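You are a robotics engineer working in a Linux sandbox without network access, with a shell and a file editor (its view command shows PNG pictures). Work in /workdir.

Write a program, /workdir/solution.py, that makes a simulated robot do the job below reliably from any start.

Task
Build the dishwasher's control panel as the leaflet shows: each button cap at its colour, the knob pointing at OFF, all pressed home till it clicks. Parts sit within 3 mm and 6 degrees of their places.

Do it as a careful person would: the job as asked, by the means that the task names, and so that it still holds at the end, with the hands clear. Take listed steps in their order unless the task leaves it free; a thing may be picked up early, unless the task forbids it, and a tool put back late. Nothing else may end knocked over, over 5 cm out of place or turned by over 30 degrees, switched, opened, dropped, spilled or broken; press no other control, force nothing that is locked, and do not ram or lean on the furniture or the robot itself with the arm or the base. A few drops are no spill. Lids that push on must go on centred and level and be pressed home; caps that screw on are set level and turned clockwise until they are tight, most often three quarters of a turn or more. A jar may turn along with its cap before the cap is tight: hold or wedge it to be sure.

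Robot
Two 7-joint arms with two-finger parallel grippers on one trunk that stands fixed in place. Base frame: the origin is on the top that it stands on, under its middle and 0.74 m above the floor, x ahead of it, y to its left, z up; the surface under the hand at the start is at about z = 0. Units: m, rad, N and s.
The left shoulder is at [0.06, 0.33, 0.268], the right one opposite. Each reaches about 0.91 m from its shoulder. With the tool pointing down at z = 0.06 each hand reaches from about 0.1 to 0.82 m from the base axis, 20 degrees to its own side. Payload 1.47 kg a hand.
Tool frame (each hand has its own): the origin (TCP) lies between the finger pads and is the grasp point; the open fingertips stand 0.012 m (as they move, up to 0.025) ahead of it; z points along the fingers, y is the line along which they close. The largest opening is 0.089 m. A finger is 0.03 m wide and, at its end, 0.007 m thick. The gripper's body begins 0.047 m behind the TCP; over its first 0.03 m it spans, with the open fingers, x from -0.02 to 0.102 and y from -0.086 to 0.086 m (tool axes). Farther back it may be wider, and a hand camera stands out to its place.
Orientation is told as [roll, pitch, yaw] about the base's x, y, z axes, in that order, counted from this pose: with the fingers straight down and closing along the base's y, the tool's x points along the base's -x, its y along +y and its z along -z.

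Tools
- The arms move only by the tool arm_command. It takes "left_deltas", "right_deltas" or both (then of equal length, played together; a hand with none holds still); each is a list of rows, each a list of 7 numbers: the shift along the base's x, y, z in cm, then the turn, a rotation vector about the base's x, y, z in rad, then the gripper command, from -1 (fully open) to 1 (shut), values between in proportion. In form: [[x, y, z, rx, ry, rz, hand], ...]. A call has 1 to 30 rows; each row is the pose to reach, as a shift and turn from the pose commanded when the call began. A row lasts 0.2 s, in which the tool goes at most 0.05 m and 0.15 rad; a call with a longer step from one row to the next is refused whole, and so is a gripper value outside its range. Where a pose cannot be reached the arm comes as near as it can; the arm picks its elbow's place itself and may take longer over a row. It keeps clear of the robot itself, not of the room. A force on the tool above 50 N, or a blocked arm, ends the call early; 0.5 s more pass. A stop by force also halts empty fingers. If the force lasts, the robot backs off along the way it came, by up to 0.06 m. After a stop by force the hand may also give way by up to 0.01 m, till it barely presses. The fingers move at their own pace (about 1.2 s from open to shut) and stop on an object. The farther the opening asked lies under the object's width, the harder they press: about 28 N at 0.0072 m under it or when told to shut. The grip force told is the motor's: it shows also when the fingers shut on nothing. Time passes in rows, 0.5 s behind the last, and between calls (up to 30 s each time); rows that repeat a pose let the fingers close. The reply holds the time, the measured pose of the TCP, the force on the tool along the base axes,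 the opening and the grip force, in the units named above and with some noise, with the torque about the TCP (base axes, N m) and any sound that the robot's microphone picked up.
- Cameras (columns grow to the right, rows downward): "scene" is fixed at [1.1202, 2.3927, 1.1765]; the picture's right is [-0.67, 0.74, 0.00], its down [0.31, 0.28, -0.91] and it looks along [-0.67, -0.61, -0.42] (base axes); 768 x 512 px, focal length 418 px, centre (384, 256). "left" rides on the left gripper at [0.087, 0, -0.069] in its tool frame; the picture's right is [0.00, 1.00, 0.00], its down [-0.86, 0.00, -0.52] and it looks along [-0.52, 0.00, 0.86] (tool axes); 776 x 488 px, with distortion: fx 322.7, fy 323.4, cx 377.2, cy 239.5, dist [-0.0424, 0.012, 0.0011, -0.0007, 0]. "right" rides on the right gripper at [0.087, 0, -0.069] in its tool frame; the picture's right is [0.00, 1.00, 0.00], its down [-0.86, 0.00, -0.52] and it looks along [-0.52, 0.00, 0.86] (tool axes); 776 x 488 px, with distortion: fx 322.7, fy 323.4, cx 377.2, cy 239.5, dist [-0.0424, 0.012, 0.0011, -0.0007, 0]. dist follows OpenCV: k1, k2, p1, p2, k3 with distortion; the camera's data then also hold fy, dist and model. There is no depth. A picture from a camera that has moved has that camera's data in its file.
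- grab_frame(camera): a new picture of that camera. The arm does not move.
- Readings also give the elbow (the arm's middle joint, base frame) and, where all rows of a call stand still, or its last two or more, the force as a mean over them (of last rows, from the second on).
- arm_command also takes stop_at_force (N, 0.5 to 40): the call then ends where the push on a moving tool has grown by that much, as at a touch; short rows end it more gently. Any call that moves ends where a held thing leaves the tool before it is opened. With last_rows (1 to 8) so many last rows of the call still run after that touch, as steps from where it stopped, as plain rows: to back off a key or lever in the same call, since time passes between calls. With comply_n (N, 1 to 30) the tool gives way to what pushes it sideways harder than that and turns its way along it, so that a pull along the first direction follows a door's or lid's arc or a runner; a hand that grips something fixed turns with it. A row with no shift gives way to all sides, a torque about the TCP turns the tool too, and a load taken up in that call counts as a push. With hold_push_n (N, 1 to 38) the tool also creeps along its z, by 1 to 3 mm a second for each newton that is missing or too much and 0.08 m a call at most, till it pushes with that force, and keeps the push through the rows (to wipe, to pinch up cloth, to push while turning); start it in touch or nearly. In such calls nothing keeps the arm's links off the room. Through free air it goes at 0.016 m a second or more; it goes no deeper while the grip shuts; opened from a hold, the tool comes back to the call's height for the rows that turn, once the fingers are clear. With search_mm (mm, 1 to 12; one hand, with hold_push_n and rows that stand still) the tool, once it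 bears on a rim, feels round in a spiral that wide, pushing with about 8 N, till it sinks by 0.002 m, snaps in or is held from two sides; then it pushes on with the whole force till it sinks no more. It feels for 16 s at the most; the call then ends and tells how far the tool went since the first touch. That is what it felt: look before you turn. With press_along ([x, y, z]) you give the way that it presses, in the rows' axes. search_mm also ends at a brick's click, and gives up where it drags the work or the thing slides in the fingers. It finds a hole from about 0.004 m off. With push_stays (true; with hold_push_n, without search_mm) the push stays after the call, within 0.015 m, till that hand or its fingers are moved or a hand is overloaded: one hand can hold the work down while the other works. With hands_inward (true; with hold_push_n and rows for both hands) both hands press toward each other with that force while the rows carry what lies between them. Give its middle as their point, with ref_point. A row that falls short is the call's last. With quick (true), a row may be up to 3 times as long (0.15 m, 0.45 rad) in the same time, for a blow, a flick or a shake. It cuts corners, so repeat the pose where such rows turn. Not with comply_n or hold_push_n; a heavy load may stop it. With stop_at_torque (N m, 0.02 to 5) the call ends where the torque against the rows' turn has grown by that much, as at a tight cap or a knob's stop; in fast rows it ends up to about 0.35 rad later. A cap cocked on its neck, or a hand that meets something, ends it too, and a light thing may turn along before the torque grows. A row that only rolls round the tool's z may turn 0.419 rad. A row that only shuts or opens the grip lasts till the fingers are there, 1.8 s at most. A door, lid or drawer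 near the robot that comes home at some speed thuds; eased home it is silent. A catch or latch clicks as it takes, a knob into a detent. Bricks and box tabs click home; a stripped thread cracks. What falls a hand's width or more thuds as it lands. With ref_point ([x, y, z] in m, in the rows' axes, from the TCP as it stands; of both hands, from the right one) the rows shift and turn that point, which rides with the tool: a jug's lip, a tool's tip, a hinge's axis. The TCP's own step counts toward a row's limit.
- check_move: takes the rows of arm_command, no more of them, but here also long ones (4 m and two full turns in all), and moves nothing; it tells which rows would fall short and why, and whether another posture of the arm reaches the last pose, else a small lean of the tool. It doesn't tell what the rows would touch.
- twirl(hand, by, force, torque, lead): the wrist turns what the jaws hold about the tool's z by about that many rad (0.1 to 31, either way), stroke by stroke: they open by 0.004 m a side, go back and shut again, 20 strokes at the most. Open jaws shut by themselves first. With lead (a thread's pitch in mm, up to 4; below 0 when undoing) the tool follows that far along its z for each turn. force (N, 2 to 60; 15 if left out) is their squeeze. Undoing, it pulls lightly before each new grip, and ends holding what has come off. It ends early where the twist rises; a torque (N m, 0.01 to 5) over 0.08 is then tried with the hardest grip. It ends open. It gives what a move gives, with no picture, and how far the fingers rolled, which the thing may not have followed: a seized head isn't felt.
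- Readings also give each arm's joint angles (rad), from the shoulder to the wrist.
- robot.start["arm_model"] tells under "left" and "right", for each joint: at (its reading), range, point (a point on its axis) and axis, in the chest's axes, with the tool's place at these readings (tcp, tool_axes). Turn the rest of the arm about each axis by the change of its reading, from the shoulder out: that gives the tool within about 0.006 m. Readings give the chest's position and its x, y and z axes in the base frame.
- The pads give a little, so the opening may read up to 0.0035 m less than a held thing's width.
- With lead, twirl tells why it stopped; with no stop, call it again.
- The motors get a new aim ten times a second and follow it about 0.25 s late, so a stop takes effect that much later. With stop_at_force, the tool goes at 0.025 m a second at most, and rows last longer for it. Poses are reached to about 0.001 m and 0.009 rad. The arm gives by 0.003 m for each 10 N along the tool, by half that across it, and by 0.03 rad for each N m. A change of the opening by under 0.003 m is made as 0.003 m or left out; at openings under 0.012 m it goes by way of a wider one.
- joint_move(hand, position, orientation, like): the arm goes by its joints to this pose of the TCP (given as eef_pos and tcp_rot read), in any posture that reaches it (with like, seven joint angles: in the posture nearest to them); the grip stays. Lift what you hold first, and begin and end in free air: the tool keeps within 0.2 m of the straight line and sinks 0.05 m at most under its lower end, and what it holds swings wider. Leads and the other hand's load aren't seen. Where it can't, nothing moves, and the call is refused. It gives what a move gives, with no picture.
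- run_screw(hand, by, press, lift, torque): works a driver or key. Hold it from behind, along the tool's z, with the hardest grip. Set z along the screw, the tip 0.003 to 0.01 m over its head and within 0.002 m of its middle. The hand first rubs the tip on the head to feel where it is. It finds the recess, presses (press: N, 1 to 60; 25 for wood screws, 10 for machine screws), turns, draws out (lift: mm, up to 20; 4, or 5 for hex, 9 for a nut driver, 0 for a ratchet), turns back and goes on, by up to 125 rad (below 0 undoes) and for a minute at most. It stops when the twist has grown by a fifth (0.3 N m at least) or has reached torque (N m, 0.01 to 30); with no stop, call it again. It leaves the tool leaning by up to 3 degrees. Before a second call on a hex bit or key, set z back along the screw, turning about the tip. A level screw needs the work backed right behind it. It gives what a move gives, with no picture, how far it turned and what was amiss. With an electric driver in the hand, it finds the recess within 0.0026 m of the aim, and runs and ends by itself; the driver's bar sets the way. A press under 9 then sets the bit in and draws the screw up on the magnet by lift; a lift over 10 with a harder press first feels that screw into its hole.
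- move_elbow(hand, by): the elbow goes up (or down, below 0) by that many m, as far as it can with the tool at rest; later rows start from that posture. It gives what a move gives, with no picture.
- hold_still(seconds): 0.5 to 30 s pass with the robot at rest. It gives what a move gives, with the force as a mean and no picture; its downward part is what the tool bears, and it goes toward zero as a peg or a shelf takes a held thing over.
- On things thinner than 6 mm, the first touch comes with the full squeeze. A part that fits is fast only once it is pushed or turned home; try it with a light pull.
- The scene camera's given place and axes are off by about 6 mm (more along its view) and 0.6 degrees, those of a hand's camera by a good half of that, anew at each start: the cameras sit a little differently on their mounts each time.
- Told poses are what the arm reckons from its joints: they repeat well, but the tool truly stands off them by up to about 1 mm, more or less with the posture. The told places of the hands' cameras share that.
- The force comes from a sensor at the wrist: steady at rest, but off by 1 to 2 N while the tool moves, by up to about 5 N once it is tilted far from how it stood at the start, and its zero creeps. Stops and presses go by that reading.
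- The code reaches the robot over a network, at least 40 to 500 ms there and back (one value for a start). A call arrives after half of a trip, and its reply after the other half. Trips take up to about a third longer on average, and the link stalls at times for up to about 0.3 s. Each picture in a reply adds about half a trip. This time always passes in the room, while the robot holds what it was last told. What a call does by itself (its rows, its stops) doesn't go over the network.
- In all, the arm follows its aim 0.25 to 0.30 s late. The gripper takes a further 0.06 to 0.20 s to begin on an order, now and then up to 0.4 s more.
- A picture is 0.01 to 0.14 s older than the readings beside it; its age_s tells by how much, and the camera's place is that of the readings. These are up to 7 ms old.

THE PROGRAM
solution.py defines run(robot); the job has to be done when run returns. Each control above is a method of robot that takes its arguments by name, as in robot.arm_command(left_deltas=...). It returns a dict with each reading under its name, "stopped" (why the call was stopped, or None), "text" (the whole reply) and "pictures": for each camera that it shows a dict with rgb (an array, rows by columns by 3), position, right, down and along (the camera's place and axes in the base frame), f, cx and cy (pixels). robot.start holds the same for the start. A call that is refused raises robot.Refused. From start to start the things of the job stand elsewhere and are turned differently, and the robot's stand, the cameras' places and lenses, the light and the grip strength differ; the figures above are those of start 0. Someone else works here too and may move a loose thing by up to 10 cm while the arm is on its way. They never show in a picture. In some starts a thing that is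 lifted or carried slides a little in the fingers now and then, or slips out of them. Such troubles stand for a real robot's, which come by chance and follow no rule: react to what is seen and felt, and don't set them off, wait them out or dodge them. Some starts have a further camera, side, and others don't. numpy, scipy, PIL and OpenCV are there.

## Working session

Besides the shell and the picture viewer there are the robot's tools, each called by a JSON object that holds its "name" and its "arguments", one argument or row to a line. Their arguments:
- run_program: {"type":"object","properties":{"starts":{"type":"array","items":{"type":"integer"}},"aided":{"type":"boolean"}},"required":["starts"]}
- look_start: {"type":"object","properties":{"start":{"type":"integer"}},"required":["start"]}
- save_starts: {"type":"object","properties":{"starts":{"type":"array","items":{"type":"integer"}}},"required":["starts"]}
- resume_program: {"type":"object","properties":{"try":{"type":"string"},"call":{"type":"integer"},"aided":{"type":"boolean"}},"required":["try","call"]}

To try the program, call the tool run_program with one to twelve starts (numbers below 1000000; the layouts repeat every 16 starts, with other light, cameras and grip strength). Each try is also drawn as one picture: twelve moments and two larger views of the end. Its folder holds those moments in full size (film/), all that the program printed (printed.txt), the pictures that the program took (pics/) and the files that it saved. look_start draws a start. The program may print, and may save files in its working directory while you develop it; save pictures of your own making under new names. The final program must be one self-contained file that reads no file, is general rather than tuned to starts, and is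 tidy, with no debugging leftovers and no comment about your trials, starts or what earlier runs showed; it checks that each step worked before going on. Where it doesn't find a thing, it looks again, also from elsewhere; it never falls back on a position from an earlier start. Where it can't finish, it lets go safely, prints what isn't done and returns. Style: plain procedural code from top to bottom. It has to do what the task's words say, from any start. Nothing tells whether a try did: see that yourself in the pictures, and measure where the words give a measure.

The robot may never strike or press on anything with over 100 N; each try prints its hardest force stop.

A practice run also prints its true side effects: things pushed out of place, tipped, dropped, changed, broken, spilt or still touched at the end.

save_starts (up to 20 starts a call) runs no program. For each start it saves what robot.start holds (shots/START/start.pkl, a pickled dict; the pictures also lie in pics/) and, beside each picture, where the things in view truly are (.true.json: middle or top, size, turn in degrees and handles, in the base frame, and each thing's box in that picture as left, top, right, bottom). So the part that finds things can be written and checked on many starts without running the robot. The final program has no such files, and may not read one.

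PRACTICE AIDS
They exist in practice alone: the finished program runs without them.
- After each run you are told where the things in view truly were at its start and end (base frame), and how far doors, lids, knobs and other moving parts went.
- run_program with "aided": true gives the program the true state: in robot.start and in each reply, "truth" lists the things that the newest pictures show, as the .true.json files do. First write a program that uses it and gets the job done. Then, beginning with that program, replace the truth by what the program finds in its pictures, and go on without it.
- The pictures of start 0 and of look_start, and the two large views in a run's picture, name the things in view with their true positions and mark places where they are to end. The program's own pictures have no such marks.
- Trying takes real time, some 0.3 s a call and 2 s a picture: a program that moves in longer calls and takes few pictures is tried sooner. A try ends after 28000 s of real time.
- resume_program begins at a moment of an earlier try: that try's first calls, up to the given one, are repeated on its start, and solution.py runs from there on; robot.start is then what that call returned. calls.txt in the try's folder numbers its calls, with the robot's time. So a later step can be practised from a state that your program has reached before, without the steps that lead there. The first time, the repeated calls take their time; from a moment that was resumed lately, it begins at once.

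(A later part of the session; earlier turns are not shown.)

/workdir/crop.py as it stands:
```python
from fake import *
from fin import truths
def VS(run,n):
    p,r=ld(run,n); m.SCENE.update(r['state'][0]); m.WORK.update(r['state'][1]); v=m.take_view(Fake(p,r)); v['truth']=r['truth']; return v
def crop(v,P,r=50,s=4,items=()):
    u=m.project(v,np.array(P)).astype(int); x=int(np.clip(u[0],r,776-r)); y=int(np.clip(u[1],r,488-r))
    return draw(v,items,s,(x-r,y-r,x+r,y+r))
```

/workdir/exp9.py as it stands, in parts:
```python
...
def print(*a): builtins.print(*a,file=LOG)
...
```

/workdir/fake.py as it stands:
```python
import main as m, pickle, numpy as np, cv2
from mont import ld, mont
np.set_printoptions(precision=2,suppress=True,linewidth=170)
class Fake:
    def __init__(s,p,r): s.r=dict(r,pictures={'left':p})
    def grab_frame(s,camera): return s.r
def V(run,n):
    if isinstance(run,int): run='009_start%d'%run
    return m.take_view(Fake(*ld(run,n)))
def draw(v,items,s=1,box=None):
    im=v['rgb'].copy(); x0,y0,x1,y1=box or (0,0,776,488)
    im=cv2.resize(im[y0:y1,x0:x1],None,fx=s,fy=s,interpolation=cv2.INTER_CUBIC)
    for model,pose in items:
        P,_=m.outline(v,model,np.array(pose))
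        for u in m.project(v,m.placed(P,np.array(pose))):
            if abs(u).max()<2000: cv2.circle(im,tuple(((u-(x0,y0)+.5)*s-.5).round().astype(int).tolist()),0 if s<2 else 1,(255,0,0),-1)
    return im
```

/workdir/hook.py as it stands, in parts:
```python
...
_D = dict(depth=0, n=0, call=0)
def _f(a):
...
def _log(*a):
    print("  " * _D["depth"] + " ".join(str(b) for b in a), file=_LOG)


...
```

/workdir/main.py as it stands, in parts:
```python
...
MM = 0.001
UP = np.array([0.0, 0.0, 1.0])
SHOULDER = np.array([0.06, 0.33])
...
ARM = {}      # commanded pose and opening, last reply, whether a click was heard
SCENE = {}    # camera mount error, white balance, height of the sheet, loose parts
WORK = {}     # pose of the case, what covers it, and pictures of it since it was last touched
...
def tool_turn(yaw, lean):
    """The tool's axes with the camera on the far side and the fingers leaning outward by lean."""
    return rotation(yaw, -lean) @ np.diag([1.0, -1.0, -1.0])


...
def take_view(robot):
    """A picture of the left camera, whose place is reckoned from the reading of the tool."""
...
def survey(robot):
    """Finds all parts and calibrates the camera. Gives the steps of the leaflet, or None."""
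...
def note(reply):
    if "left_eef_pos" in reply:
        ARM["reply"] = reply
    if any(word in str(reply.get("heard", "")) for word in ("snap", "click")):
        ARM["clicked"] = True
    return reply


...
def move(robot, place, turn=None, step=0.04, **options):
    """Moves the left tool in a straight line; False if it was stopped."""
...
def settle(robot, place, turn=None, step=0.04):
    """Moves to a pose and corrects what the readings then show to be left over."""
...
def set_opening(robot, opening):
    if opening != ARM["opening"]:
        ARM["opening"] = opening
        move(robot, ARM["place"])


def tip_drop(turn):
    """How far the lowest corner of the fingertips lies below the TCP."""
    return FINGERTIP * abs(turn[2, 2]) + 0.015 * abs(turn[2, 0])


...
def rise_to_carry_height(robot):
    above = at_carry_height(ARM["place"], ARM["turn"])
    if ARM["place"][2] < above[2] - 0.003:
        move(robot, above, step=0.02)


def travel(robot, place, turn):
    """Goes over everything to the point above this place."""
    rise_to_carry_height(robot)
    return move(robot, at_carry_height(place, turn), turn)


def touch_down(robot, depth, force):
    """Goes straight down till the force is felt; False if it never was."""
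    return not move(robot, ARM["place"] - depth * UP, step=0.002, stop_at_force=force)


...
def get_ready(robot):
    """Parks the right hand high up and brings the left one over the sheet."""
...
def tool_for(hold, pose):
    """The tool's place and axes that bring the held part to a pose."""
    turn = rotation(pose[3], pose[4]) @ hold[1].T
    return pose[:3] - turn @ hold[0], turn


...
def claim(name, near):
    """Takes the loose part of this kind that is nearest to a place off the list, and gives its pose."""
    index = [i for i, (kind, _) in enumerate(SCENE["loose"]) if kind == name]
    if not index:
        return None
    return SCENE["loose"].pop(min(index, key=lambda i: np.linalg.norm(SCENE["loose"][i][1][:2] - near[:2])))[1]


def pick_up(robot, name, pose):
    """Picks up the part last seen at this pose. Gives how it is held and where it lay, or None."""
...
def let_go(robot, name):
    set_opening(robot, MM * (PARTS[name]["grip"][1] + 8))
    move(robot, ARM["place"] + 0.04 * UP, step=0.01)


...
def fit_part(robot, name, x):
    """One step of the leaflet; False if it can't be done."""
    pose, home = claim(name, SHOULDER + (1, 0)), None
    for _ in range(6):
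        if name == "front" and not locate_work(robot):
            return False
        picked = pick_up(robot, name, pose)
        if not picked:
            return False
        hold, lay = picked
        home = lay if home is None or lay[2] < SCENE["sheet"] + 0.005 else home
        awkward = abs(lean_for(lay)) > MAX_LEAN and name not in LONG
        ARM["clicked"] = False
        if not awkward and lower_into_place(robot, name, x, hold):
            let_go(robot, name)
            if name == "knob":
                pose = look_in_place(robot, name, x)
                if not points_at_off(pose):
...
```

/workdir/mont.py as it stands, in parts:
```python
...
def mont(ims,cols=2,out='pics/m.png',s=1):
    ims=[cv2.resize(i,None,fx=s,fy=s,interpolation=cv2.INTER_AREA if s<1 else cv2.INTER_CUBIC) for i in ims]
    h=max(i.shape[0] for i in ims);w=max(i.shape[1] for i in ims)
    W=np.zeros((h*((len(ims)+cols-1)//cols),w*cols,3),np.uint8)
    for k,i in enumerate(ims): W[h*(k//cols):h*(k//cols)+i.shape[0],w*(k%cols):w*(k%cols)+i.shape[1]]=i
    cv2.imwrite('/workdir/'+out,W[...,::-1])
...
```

```bash
cd /workdir
cat > exp10.py <<'E'


TIPPING_LEAN = 1.05


def tip_over(robot, box, pose, way):
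    length, width, height = MM * np.array(box)
    angle = min(np.arctan2(length, height) + 0.32, 1.54)
    turns = [tool_turn(pose[3], lean) for lean in (TIPPING_LEAN - angle, TIPPING_LEAN)][::way]
    levels = height / 2, (length * np.sin(angle) + height * np.cos(angle)) / 2
    x, z = np.linalg.solve([-turn[2, [0, 2]] for turn in turns], [tip_drop(turn) + 0.002 - level for turn, level in zip(turns, levels)])
    start, end = [pose[:3] + level * UP - turn @ (x, 0, z) for turn, level in zip(turns, levels)]
    rise_to_carry_height(robot)
    ARM["opening"] = width + 0.012
    travel(robot, start, turns[0])
    settle(robot, start + 0.035 * UP, step=0.025)
    move(robot, start, step=0.005, stop_at_force=5)
    set_opening(robot, 0)
    take_view(robot)
    move(robot, start + 0.025 * UP, step=0.008)
    move(robot, end + 0.02 * UP, turns[1])
    touch_down(robot, 0.025, 2)
    _log("end", _f(end), ARM["reply"]["left_joint angles"], ARM["reply"]["left_tcp_rot"])
    take_view(robot)
    set_opening(robot, width + 0.01)
    move(robot, ARM["place"] + 0.04 * UP, step=0.01)


def run(robot):
    SCENE.update(mount=np.zeros(6), sheet=0.005)
    note(robot.start)
    get_ready(robot)
    steps = survey(robot)
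    fit_part(robot, *steps[0])
    WORK["cover"] = "circuit board"
    TN = {'relay': 'relay', 'light guide': 'light guide', 'buzzer': 'buzzer', 'stem': 'button stem', 'dial shaft': 'dial shaft', 'knob': 'programme knob', 'red cap': 'red button cap'}
    BOX = {'relay': (16, 20, 18), 'light guide': (12, 32, 28), 'buzzer': (16, 16, 16), 'stem': (12, 12, 33), 'dial shaft': (16, 16, 36), 'knob': (36, 36, 18), 'red cap': (19.6, 19.6, 12)}
    key = int(ARM0 * 1e4) if False else int(round(robot.start["left_eef_pos"][0] * 1e4))
    for i, name in enumerate(BOX):
        way = 1 if key % 2 else -1
        hold, lay = pick_up(robot, name, claim(name, SHOULDER))
        pose = np.array([0.54, 0.33, SCENE["sheet"], 0, 0])
        place, turn = tool_for(hold, pose)
        travel(robot, place, turn)
        move(robot, place + 0.015 * UP, step=0.015, stop_at_force=5)
        touch_down(robot, 0.025, 3)
        let_go(robot, name)
        box = BOX[name]
        for k in range(4):
            _log("TIP", name, k, way)
            tip_over(robot, box, pose, way)
            box = box[::-1]
            ARM["opening"] = 0.06
            travel(robot, pose[:3], tool_turn(0, 0))
            reply = robot.grab_frame(camera="left")
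            t = min([t for t in reply["truth"] if t["name"] == TN[name]], key=lambda t: np.linalg.norm(t["centre"] - pose[:3]))
            pose[:2] = t["centre"][:2]
            _log("TRUTH", t)
            for yaw in (0, 1.2):
                move(robot, pose[:3] + (0, 0, 0.07), tool_turn(yaw, 0))
                take_view(robot)
            _log("LOOKED", name, k, _D["n"] - 1, list(pose[:2]))
            if abs(t["tilt"] - (90, 180, 90, 0)[k]) > 20:
                break
        # sweep it out of the way
        settle(robot, pose[:3] + (0, 0, 0.07), tool_turn(0, 0))
        move(robot, pose[:3] + (0, 0, 0.028), step=0.01, stop_at_force=5)
        set_opening(robot, 0)
        travel(robot, np.array([0.36 + 0.04 * i, 0.0, 0]), tool_turn(0, 0)) if False else None
        travel(robot, np.array([0.38 + 0.045 * i, 0.42, 0]), tool_turn(0, 0))
        touch_down(robot, 0.1, 3)
        set_opening(robot, 0.06)
        rise_to_carry_height(robot)
E
cat > buildx.sh <<'E'
#!/bin/bash
cd /workdir
cat main.py $1 > solution.py
echo 'TRACED = "take_view measure spot track_work check_hold calibrate search survey locate_work close_in grip pick_up set_down lower_into_place press_home look_in_place fit_part stand_up recover inspect tip_over fetch".split()' >> solution.py
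cat hook.py >> solution.py
python3 -c "import ast;ast.parse(open('solution.py').read())"
E
chmod +x buildx.sh; ./buildx.sh exp10.py; for s in 35 36 37 40 41; do python3 - <<E
import re
print($s,open('runs/012_start$s/calls.txt').read()[:0], open('runs/012_start$s/log.txt').readline())
E
done; python3 -c "
import json;print(json.load(open('/workdir/runs/012_start35/pics/000_left.json')).keys())"
```

```text
35  #1 t1 arm 0  (409.9 492.3 273.5) F [0.0, 0.1, 0.1] o88.8  

36  #1 t1 arm 0  (411.0 374.8 309.7) F [-0.1, 0.1, -0.1] o88.8  

37  #1 t1 arm 0  (373.8 390.7 298.3) F [0.0, 0.0, -0.1] o88.7  

40  #1 t1 arm 0  (437.4 463.9 292.5) F [0.0, 0.0, 0.0] o88.7  

41  #1 t1 arm 0  (352.9 300.3 346.7) F [-0.1, 0.2, -0.1] o88.9  

dict_keys(['position', 'right', 'down', 'along', 'f', 'cx', 'cy', 'fy', 'dist', 'model', 'age_s'])
```

```bash
cd /workdir; python3 - <<'E'
s=open('exp10.py').read()
s=s.replace('''key = int(ARM0 * 1e4) if False else int(round(robot.start["left_eef_pos"][0] * 1e4))''','''key = int(robot.start["left_eef_pos"][1] > 0.42)''')
open('exp10.py','w').write(s)
E
./buildx.sh exp10.py
```

```text
(no output)
```

{"name": "run_program", "arguments": {
  "starts": [35,36],
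  "aided": true
}}

```text
start 35: the program ran to its end; ended at 148 s after 98 calls; force stops 0; side effects: none; picture: runs/013_start35/film.png
truly, at the start (base frame, m): panel case middle [0.53, 0.185, 0.027], turned 180.0 degrees; circuit board middle [0.53, 0.305, 0.019], turned 180.0 degrees; button stem middle [0.75, 0.16, 0.026], turned 180.0 degrees; button stem middle [0.795, 0.16, 0.026], turned 180.0 degrees; button stem middle [0.84, 0.16, 0.026], turned 180.0 degrees; dial shaft middle [0.305, 0.16, 0.027], turned 180.0 degrees; relay middle [0.76, 0.31, 0.018], turned 180.0 degrees; relay middle [0.81, 0.31, 0.018], turned 180.0 degrees; panel front middle [0.53, 0.055, 0.022], turned 180.0 degrees; green button cap middle [0.315, 0.31, 0.015], turned 180.0 degrees; programme knob middle [0.28, 0.235, 0.018], turned 180.0 degrees; control panel leaflet middle [0.558, -0.168, 0.133], turned -175.0 degrees; control panel board middle [0.53, 0.18, 0.009], turned 180.0 degrees
truly, at the end (base frame, m): 
Traceback (most recent call last):
  File "solution.py", line 1062, in run
    _run(_Proxy(robot))
    ~~~~^^^^^^^^^^^^^^^
  File "solution.py", line 961, in run
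    t = min([t for t in reply["truth"] if t["name"] == TN[name]], key=lambda t: np.linalg.norm(t["centre"] - pose[:3]))
ValueError: min() iterable argument is empty

start 36: the program ran to its end; ended at 391 s after 277 calls; force stops 0; side effects: cp relay0 on the floor; cp guide on the floor; picture: runs/013_start36/film.png
truly, at the start (base frame, m): panel case middle [0.53, 0.185, 0.027], turned 180.0 degrees; circuit board middle [0.53, 0.305, 0.019], turned 180.0 degrees; light guide middle [0.815, 0.24, 0.023], turned 180.0 degrees; button stem middle [0.75, 0.16, 0.026], turned 180.0 degrees; button stem middle [0.795, 0.16, 0.026], turned 180.0 degrees; button stem middle [0.84, 0.16, 0.026], turned 180.0 degrees; dial shaft middle [0.305, 0.16, 0.027], turned 180.0 degrees; relay middle [0.76, 0.31, 0.018], turned 180.0 degrees; relay middle [0.81, 0.31, 0.018], turned 180.0 degrees; buzzer middle [0.76, 0.24, 0.017], turned 180.0 degrees; panel front middle [0.53, 0.055, 0.022], turned 180.0 degrees; green button cap middle [0.315, 0.31, 0.015], turned 180.0 degrees; programme knob middle [0.28, 0.235, 0.018], turned 180.0 degrees; control panel leaflet middle [0.616, -0.165, 0.133], turned 173.0 degrees; control panel board middle [0.53, 0.18, 0.009], turned 180.0 degrees
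truly, at the end (base frame, m): 
Traceback (most recent call last):
  File "solution.py", line 1062, in run
    _run(_Proxy(robot))
    ~~~~^^^^^^^^^^^^^^^
  File "solution.py", line 961, in run
    t = min([t for t in reply["truth"] if t["name"] == TN[name]], key=lambda t: np.linalg.norm(t["centre"] - pose[:3]))
ValueError: min() iterable argument is empty
```

```bash
cd /workdir; for s in 35 36; do grep -E "TIP|TRUTH|end |LOOKED| 2 \(.*stopped|Error" runs/013_start$s/log.txt | sed -e "s/'size.*'yaw'/yaw/" -e 's/np.float64//g' | cut -c1-150; done; tail -32 runs/013_start35/log.txt | head -22| cut -c1-140
```

```text
TIP relay 0 1
  #72 t114 arm 13 2 (527.8 330.3 35.6) F [-0.4, -0.1, 0.6] o20.0  stopped in row 13 (left hand): the force on the tool changed
  end (528.4 330.0 36.0) [-0.129, 0.771, 0.127, 2.67, 0.014, -1.344, -0.098] [-0.002, 1.049, 3.142]
TRUTH {'name': 'relay', 'centre': [0.533, 0.33, 0.017], yaw: -169.0, 'tilt': 90, 'foot_top_z': [0.009, 0.025]}
LOOKED relay 0 15 [(0.533), (0.33)]
TIP relay 1 1
  #92 t141 arm 13 2 (517.0 330.0 36.2) F [-0.6, -0.1, 0.8] o20.0  stopped in row 13 (left hand): the force on the tool changed
  end (517.5 330.0 36.0) [-0.115, 0.773, 0.115, 2.698, 0.014, -1.377, -0.091] [-0.005, 1.051, 3.138]
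ValueError: min() iterable argument is empty
TIP relay 0 -1
  #76 t113 arm 13 2 (552.7 329.8 34.6) F [-0.2, 0.4, 0.5] o20.1  stopped in row 13 (left hand): the force on the tool changed
  end (552.3 330.0 36.1) [0.072, 0.384, -0.07, 2.159, 0.049, 0.595, -0.035] [0.002, 0.005, -3.141]
TRUTH {'name': 'relay', 'centre': [0.546, 0.33, 0.017], yaw: 169.0, 'tilt': 90, 'foot_top_z': [0.009, 0.025]}
LOOKED relay 0 15 [(0.546), (0.33)]
TIP relay 1 -1
  #97 t139 arm 13 2 (560.4 330.0 37.6) F [-0.2, -0.1, 0.5] o20.1  stopped in row 13 (left hand): the force on the tool changed
  end (559.8 330.0 37.6) [-0.702, 0.614, 0.764, 1.97, -0.536, 0.902, 0.367] [-0.001, -0.117, 3.142]
TRUTH {'name': 'relay', 'centre': [0.552, 0.33, 0.018], yaw: 0.0, 'tilt': 180, 'foot_top_z': [0.009, 0.027]}
LOOKED relay 1 20 [(0.552), (0.33)]
TIP relay 2 -1
  #120 t168 arm 13 2 (564.1 330.1 36.0) F [0.0, 0.0, 0.3] o20.1  stopped in row 13 (left hand): the force on the tool changed
  end (564.3 330.0 36.1) [-0.429, 0.454, 0.435, 2.1, -0.307, 0.649, 0.216] [0.002, 0.0, -3.14]
TRUTH {'name': 'relay', 'centre': [0.558, 0.33, 0.017], yaw: -168.0, 'tilt': 90, 'foot_top_z': [0.009, 0.025]}
LOOKED relay 2 25 [(0.558), (0.33)]
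TIP relay 3 -1
  #139 t194 arm 13 2 (572.3 330.0 36.8) F [-0.2, -0.1, 0.6] o20.1  stopped in row 13 (left hand): the force on the tool changed
  end (571.8 330.0 37.6) [-0.44, 0.546, 0.478, 1.939, -0.328, 0.852, 0.225] [-0.001, -0.114, 3.142]
TRUTH {'name': 'relay', 'centre': [0.565, 0.33, 0.018], yaw: -180.0, 'tilt': 0, 'foot_top_z': [0.009, 0.027]}
LOOKED relay 3 30 [(0.565), (0.33)]
TIP light guide 0 -1
  #183 t263 arm 13 2 (542.2 330.2 38.4) F [0.1, 0.2, 0.3] o32.1  stopped in row 13 (left hand): the force on the tool changed
  end (542.2 330.0 39.5) [-0.241, 0.284, 0.182, 2.468, -0.363, 0.073, 0.279] [0.0, 0.328, 3.138]
TRUTH {'name': 'light guide', 'centre': [0.547, 0.331, 0.015], yaw: 59.0, 'tilt': 90, 'foot_top_z': [0.009, 0.021]}
LOOKED light guide 0 36 [(0.547), (0.331)]
TIP light guide 1 -1
  #206 t291 arm 13 2 (567.1 330.9 39.1) F [-0.4, -0.4, 0.6] o32.1  stopped in row 13 (left hand): the force on the tool changed
  end (567.1 331.0 40.1) [-0.564, 0.88, 0.761, 1.534, -0.518, 1.417, 0.332] [-0.001, -0.438, 3.142]
TRUTH {'name': 'light guide', 'centre': [0.525, 0.331, 0.015], yaw: 64.0, 'tilt': 90, 'foot_top_z': [0.009, 0.021]}
LOOKED light guide 1 41 [(0.525), (0.331)]
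TIP buzzer 0 -1
  #251 t360 arm 13 2 (553.2 330.8 36.2) F [-0.1, 0.2, 0.3] o15.9  stopped in row 13 (left hand): the force on the tool changed
  end (553.2 330.0 36.8) [-0.045, 0.408, 0.044, 2.098, -0.023, 0.689, 0.012] [0.004, -0.053, 3.142]
TRUTH {'name': 'buzzer', 'centre': [0.545, 0.332, 0.017], yaw: 90.0, 'tilt': 90, 'foot_top_z': [0.008, 0.026]}
LOOKED buzzer 0 47 [(0.545), (0.332)]
TIP buzzer 1 -1
  #271 t387 arm 13 2 (557.9 331.6 36.8) F [-0.2, 0.2, -0.1] o15.6  stopped in row 12 (left hand): the force on the tool changed
  end (558.2 332.0 36.8) [-0.431, 0.463, 0.443, 2.07, -0.298, 0.726, 0.209] [-0.003, -0.052, -3.14]
ValueError: min() iterable argument is empty
  #80 PIC v15 False
#81 t125 arm 10  (533.2 330.3 78.8) F [-0.4, -0.3, 0.5] o60.0  
  #82 PIC v16 False
LOOKED relay 0 15 [np.float64(0.533), np.float64(0.33)]
TIP relay 1 1
> tip_over [, [18, 20, 16], P(533.0 330.0 8.5 y0.0 p0.0), 1]
  #83 t126 arm 2  (532.1 330.1 111.6) F [-0.3, -0.2, 0.4] o60.0  
  #84 t129 arm 10  (540.9 329.9 112.8) F [-0.1, -0.2, 0.9] o32.0  
  #85 t130 arm 2  (542.2 330.2 72.2) F [-0.2, 0.1, 1.0] o32.0  
  #86 t130 arm 1  (541.9 330.1 72.2) F [-0.3, 0.1, 0.9] o32.0  
  #87 t133 arm 8 5 (541.4 330.0 36.8) F [-0.1, -0.3, 1.1] o32.0  
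  #88 t134 arm 1  (541.4 330.0 36.9) F [-0.1, -0.3, 1.3] o20.0  
    #89 PIC v17 False
  #90 t136 arm 4  (541.1 330.0 62.1) F [0.0, -0.2, 0.5] o20.0  
  #91 t138 arm 9  (517.1 330.4 56.6) F [-0.5, -0.5, 0.2] o20.0  
  #92 t141 arm 13 2 (517.0 330.0 36.2) F [-0.6, -0.1, 0.8] o20.0  stopped in row 13 (left hand): the force on the tool changed
  end (517.5 330.0 36.0) [-0.115, 0.773, 0.115, 2.698, 0.014, -1.377, -0.091] [-0.005, 1.051, 3.138]
    #93 PIC v18 False
  #94 t143 arm 1  (517.0 329.8 36.2) F [-0.5, -0.4, 0.4] o30.0  
  #95 t144 arm 4  (517.0 330.2 75.8) F [-0.2, -0.9, 0.1] o30.0  
< tip_over  = None 
#96 t145 arm 2  (517.3 329.6 111.5) F [-0.1, -0.2, 0.5] o60.0  
```

View /workdir/runs/013_start35/film.png

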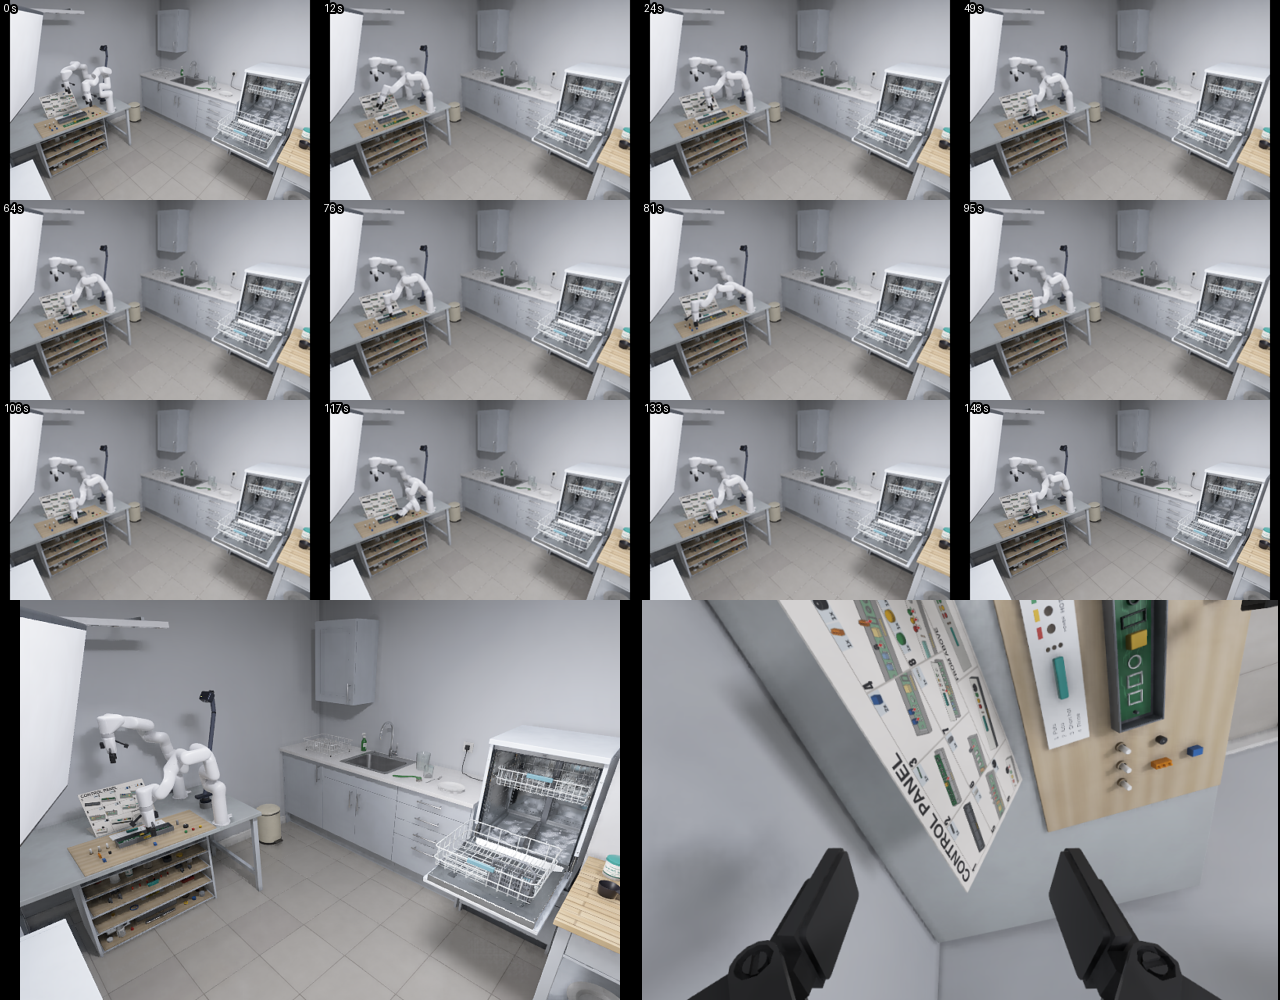

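```bash
cd /workdir; ls runs/013_start35/*.pkl | wc -l; ls runs/013_start36/*.pkl | wc -l; python3 - <<'E'
from crop import *
import glob
ims=[]
for run,ns in (('013_start35',(18,19)),('013_start36',(50,51))):
    for n in ns:
        v=VS(run,'v%d'%n); ims.append(v['rgb']); print([t['name'] for t in v['truth']])
mont(ims,2,s=.7)
E
```

```text
19
51
['panel case', 'circuit board', 'light guide', 'button stem', 'button stem', 'button stem', 'relay', 'relay', 'buzzer', 'panel front', 'green button cap', 'programme knob', 'control panel board', 'baking soda refill', 'shaker cup', 'grip band']
[]
['panel case', 'circuit board', 'button stem', 'button stem', 'button stem', 'relay', 'relay', 'buzzer', 'panel front', 'programme knob', 'control panel board', 'baking soda refill', 'shaker cup', 'control panel leaflet', 'grip band', 'shaker barrel']
[]
```

View /workdir/pics/m.png

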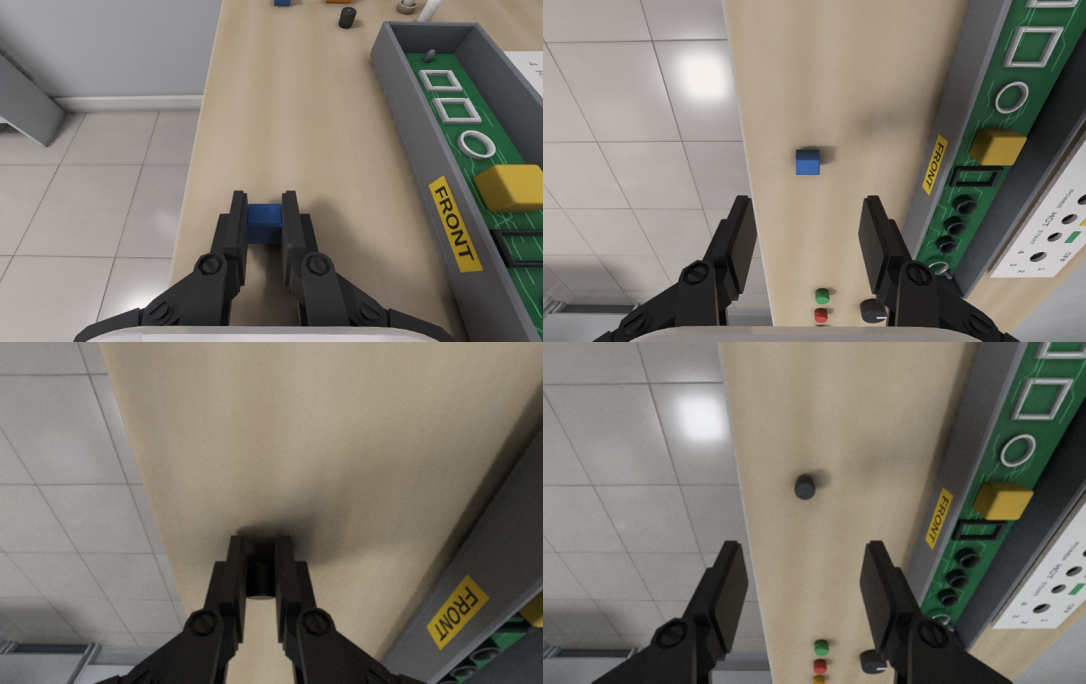

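```bash
cd /workdir; python3 - <<'E'
s=open('exp10.py').read()
s=s.replace("np.array([0.54, 0.33, SCENE","np.array([0.6, 0.32, SCENE")
s=s.replace('''            reply = robot.grab_frame(camera="left")
            t = min([t for t in reply["truth"] if t["name"] == TN[name]], key=lambda t: np.linalg.norm(t["centre"] - pose[:3]))
''','''            for _ in range(6):
                ts = [t for t in robot.grab_frame(camera="left")["truth"] if t["name"] == TN[name]]
                if ts:
                    break
                move(robot, ARM["place"] + (0.01, 0.005, 0.01))
            t = min(ts, key=lambda t: np.linalg.norm(t["centre"] - pose[:3]))
''')
s=s.replace("np.array([0.38 + 0.045 * i, 0.42, 0])","np.array([0.3, -0.01 + 0.05 * (i % 3), 0]) - (0.05 * (i // 3), 0, 0)")
s=s.replace("for i, name in enumerate(BOX):","for i, name in enumerate(['buzzer', 'stem', 'dial shaft', 'red cap', 'knob', 'relay', 'light guide']):")
s=s.replace("way = 1 if key % 2 else -1\n","way = 1 if key % 2 else -1\n        if way < 0 and i > 4:\n            break\n")
open('exp10.py','w').write(s)
E
./buildx.sh exp10.py
```

```text
(no output)
```

{"name": "run_program", "arguments": {
  "starts": [35,36],
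  "aided": true
}}

```text
start 35: the program ran to its end; ended at 931 s after 648 calls; force stops 0; side effects: none; picture: runs/014_start35/film.png
truly, at the start (base frame, m): panel case middle [0.53, 0.185, 0.027], turned 180.0 degrees; circuit board middle [0.53, 0.305, 0.019], turned 180.0 degrees; button stem middle [0.75, 0.16, 0.026], turned 180.0 degrees; button stem middle [0.795, 0.16, 0.026], turned 180.0 degrees; button stem middle [0.84, 0.16, 0.026], turned 180.0 degrees; dial shaft middle [0.305, 0.16, 0.027], turned 180.0 degrees; relay middle [0.76, 0.31, 0.018], turned 180.0 degrees; relay middle [0.81, 0.31, 0.018], turned 180.0 degrees; panel front middle [0.53, 0.055, 0.022], turned 180.0 degrees; green button cap middle [0.315, 0.31, 0.015], turned 180.0 degrees; programme knob middle [0.28, 0.235, 0.018], turned 180.0 degrees; control panel leaflet middle [0.558, -0.168, 0.133], turned -175.0 degrees; control panel board middle [0.53, 0.18, 0.009], turned 180.0 degrees
truly, at the end (base frame, m): 
Traceback (most recent call last):
  File "solution.py", line 1068, in run
    _run(_Proxy(robot))
    ~~~~^^^^^^^^^^^^^^^
  File "solution.py", line 967, in run
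    t = min(ts, key=lambda t: np.linalg.norm(t["centre"] - pose[:3]))
ValueError: min() iterable argument is empty

start 36: the program ran to its end; ended at 612 s after 444 calls; force stops 0; side effects: none; picture: runs/014_start36/film.png
truly, at the start (base frame, m): panel case middle [0.53, 0.185, 0.027], turned 180.0 degrees; circuit board middle [0.53, 0.305, 0.019], turned 180.0 degrees; light guide middle [0.815, 0.24, 0.023], turned 180.0 degrees; button stem middle [0.75, 0.16, 0.026], turned 180.0 degrees; button stem middle [0.795, 0.16, 0.026], turned 180.0 degrees; button stem middle [0.84, 0.16, 0.026], turned 180.0 degrees; dial shaft middle [0.305, 0.16, 0.027], turned 180.0 degrees; relay middle [0.76, 0.31, 0.018], turned 180.0 degrees; relay middle [0.81, 0.31, 0.018], turned 180.0 degrees; buzzer middle [0.76, 0.24, 0.017], turned 180.0 degrees; panel front middle [0.53, 0.055, 0.022], turned 180.0 degrees; green button cap middle [0.315, 0.31, 0.015], turned 180.0 degrees; programme knob middle [0.28, 0.235, 0.018], turned 180.0 degrees; control panel leaflet middle [0.616, -0.165, 0.133], turned 173.0 degrees; control panel board middle [0.53, 0.18, 0.009], turned 180.0 degrees
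truly, at the end (base frame, m): panel case middle [0.53, 0.185, 0.027], turned -180.0 degrees; circuit board middle [0.531, 0.186, 0.031], turned 180.0 degrees; light guide middle [0.815, 0.24, 0.023], turned 180.0 degrees; button stem middle [0.795, 0.16, 0.026], turned 180.0 degrees; button stem middle [0.84, 0.16, 0.026], turned 180.0 degrees; relay middle [0.76, 0.31, 0.018], turned 180.0 degrees; relay middle [0.81, 0.31, 0.018], turned 180.0 degrees; panel front middle [0.529, 0.059, 0.022], turned 179.0 degrees; programme knob middle [0.25, 0.04, 0.018], turned 33.0 degrees; control panel board middle [0.53, 0.18, 0.009], turned -180.0 degrees; sprinkler top middle [0.22, 0.02, -0.254], turned 180.0 degrees; shaker lid middle [0.31, 0.1, -0.264], turned 180.0 degrees; control panel leaflet middle [0.616, -0.165, 0.133], turned 173.0 degrees; grip band middle [0.4, 0.1, -0.256], turned 180.0 degrees
```

```bash
cd /workdir; for s in 35 36; do grep -E "TRUTH|LOOKED" runs/014_start$s/log.txt | sed -e "s/'size.*'yaw'/yaw/" -e 's/np.float64//g' -e "s/, 'foot_top.*//" -e "s/TRUTH {'name': //" | paste - - | sed 's/\[(.*//' | cut -c1-130; done; grep -E " 5 \(.*stopped" runs/014_start3?/log.txt | cut -c1-120 | head
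```

```text
'buzzer', 'centre': [0.594, 0.32, 0.017], yaw: 90.0, 'tilt': 90	LOOKED buzzer 0 15 
'buzzer', 'centre': [0.586, 0.32, 0.017], yaw: -4.0, 'tilt': 180	LOOKED buzzer 1 20 
'buzzer', 'centre': [0.58, 0.318, 0.017], yaw: -89.0, 'tilt': 90	LOOKED buzzer 2 25 
'buzzer', 'centre': [0.574, 0.317, 0.017], yaw: -158.0, 'tilt': 0	LOOKED buzzer 3 30 
'button stem', 'centre': [0.593, 0.319, 0.015], yaw: 91.0, 'tilt': 90	LOOKED stem 0 36 
'button stem', 'centre': [0.592, 0.318, 0.026], yaw: 6.0, 'tilt': 180	LOOKED stem 1 41 
'button stem', 'centre': [0.581, 0.324, 0.015], yaw: 87.0, 'tilt': 90	LOOKED stem 2 46 
'button stem', 'centre': [0.581, 0.324, 0.026], yaw: 106.0, 'tilt': 0	LOOKED stem 3 51 
'dial shaft', 'centre': [0.593, 0.32, 0.017], yaw: 90.0, 'tilt': 90	LOOKED dial shaft 0 57 
'dial shaft', 'centre': [0.591, 0.32, 0.027], yaw: 4.0, 'tilt': 180	LOOKED dial shaft 1 62 
'dial shaft', 'centre': [0.58, 0.322, 0.017], yaw: 89.0, 'tilt': 90	LOOKED dial shaft 2 67 
'dial shaft', 'centre': [0.578, 0.322, 0.027], yaw: 168.0, 'tilt': 0	LOOKED dial shaft 3 72 
'red button cap', 'centre': [0.598, 0.318, 0.019], yaw: 90.0, 'tilt': 90	LOOKED red cap 0 78 
'red button cap', 'centre': [0.589, 0.319, 0.015], yaw: 10.0, 'tilt': 180	LOOKED red cap 1 83 
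'red button cap', 'centre': [0.585, 0.32, 0.019], yaw: 90.0, 'tilt': 90	LOOKED red cap 2 88 
'red button cap', 'centre': [0.578, 0.321, 0.015], yaw: 162.0, 'tilt': 0	LOOKED red cap 3 93 
'programme knob', 'centre': [0.599, 0.32, 0.027], yaw: 90.0, 'tilt': 90	LOOKED knob 0 99 
'programme knob', 'centre': [0.581, 0.323, 0.018], yaw: -9.0, 'tilt': 180	LOOKED knob 1 104 
'programme knob', 'centre': [0.577, 0.328, 0.027], yaw: 91.0, 'tilt': 90	LOOKED knob 2 109 
'programme knob', 'centre': [0.559, 0.326, 0.018], yaw: -176.0, 'tilt': 0	LOOKED knob 3 114 
'relay', 'centre': [0.593, 0.32, 0.017], yaw: -170.0, 'tilt': 90	LOOKED relay 0 120 
'buzzer', 'centre': [0.606, 0.32, 0.017], yaw: -90.0, 'tilt': 90	LOOKED buzzer 0 15 
'buzzer', 'centre': [0.614, 0.321, 0.017], yaw: 2.0, 'tilt': 180	LOOKED buzzer 1 20 
'buzzer', 'centre': [0.62, 0.319, 0.017], yaw: 89.0, 'tilt': 90	LOOKED buzzer 2 25 
'buzzer', 'centre': [0.626, 0.32, 0.017], yaw: 163.0, 'tilt': 0	LOOKED buzzer 3 30 
'button stem', 'centre': [0.607, 0.321, 0.015], yaw: 90.0, 'tilt': 90	LOOKED stem 0 36 
'button stem', 'centre': [0.59, 0.324, 0.015], yaw: 87.0, 'tilt': 90	LOOKED stem 1 41 
'dial shaft', 'centre': [0.609, 0.32, 0.017], yaw: -91.0, 'tilt': 90	LOOKED dial shaft 0 47 
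'dial shaft', 'centre': [0.588, 0.317, 0.017], yaw: -87.0, 'tilt': 90	LOOKED dial shaft 1 52 
'red button cap', 'centre': [0.577, 0.324, 0.015], yaw: -178.0, 'tilt': 0	LOOKED red cap 0 60 
'programme knob', 'centre': [0.603, 0.321, 0.027], yaw: 90.0, 'tilt': 90	LOOKED knob 0 66 
'programme knob', 'centre': [0.644, 0.352, 0.018], yaw: 49.0, 'tilt': 180	LOOKED knob 1 71 
'programme knob', 'centre': [0.62, 0.355, 0.018], yaw: 32.0, 'tilt': 180	LOOKED knob 2 76 
```

```bash
cd /workdir; cat > looked.py <<'E'
from crop import *
import re,ast
def looked(run):
    out=[]; t=None
    for l in open(f'runs/{run}/log.txt'):
        if l.startswith('TRUTH'): t=ast.literal_eval(l[6:])
        g=re.match(r'LOOKED ([a-z ]+) (\d) (\d+)',l)
        if g: out.append((run,g[1],int(g[2]),int(g[3]),t))
    return out
E
python3 - <<'E'
from looked import *
L=looked('014_start35')[:20]
ims=[]
for run,name,k,n,t in L:
    for j in ((0,1) if k in(0,2) else (0,)):
        r=54 if name=='knob' else 45 if name in('stem','dial shaft') else 34
        ims.append(cv2.resize(crop(VS(run,'v%d'%(n+j)),t['centre'],r,4),(270,270),interpolation=cv2.INTER_AREA))
mont(ims,6)
E
```

```text
(no output)
```

View /workdir/pics/m.png

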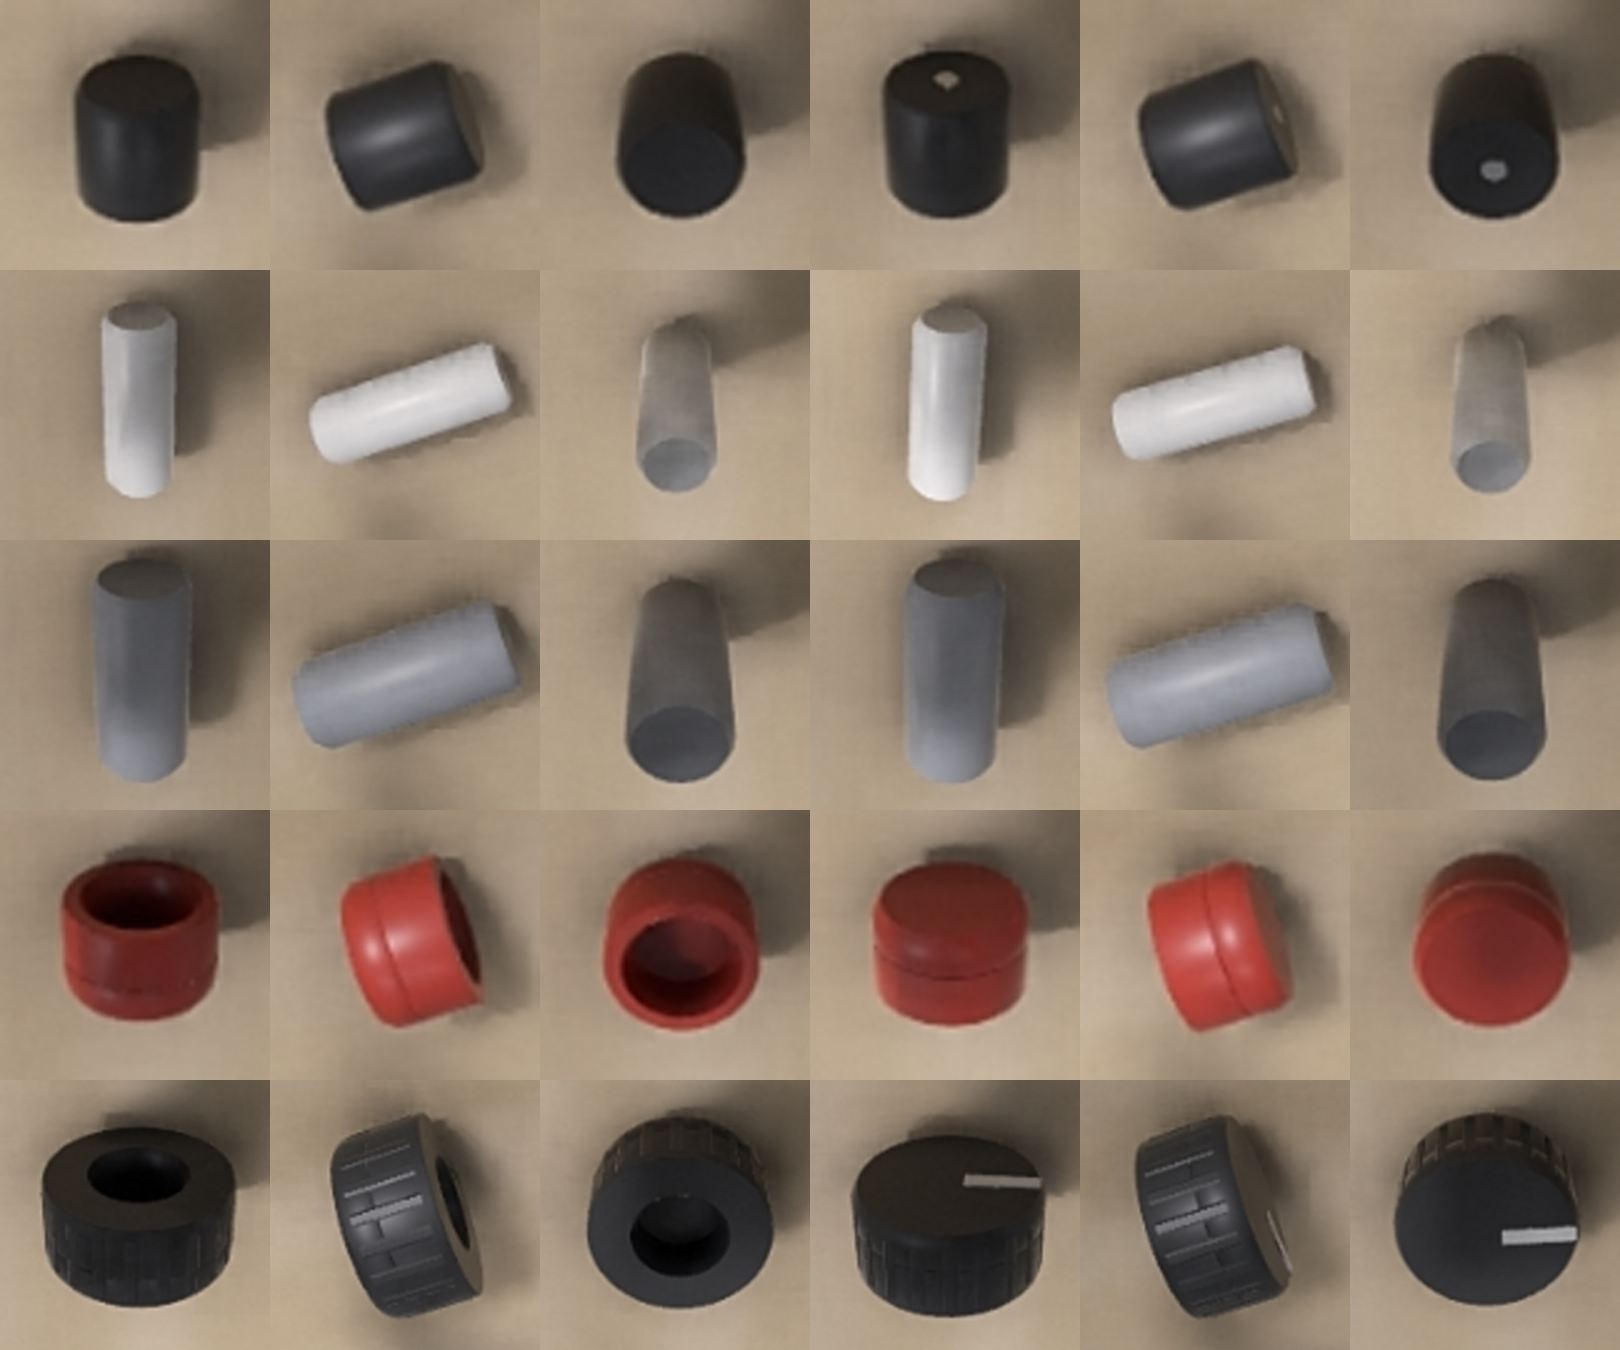

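```bash
cd /workdir; python3 - <<'E'
from looked import *
L=looked('013_start36')[:6]
ims=[]
for run,name,k,n,t in L:
    for j in (0,1):
        r=38 if name=='relay' else 54
        ims.append(cv2.resize(crop(VS(run,'v%d'%(n+j)),t['centre'],r,4),(300,300),interpolation=cv2.INTER_AREA))
mont(ims,6)
E
```

```text
(no output)
```

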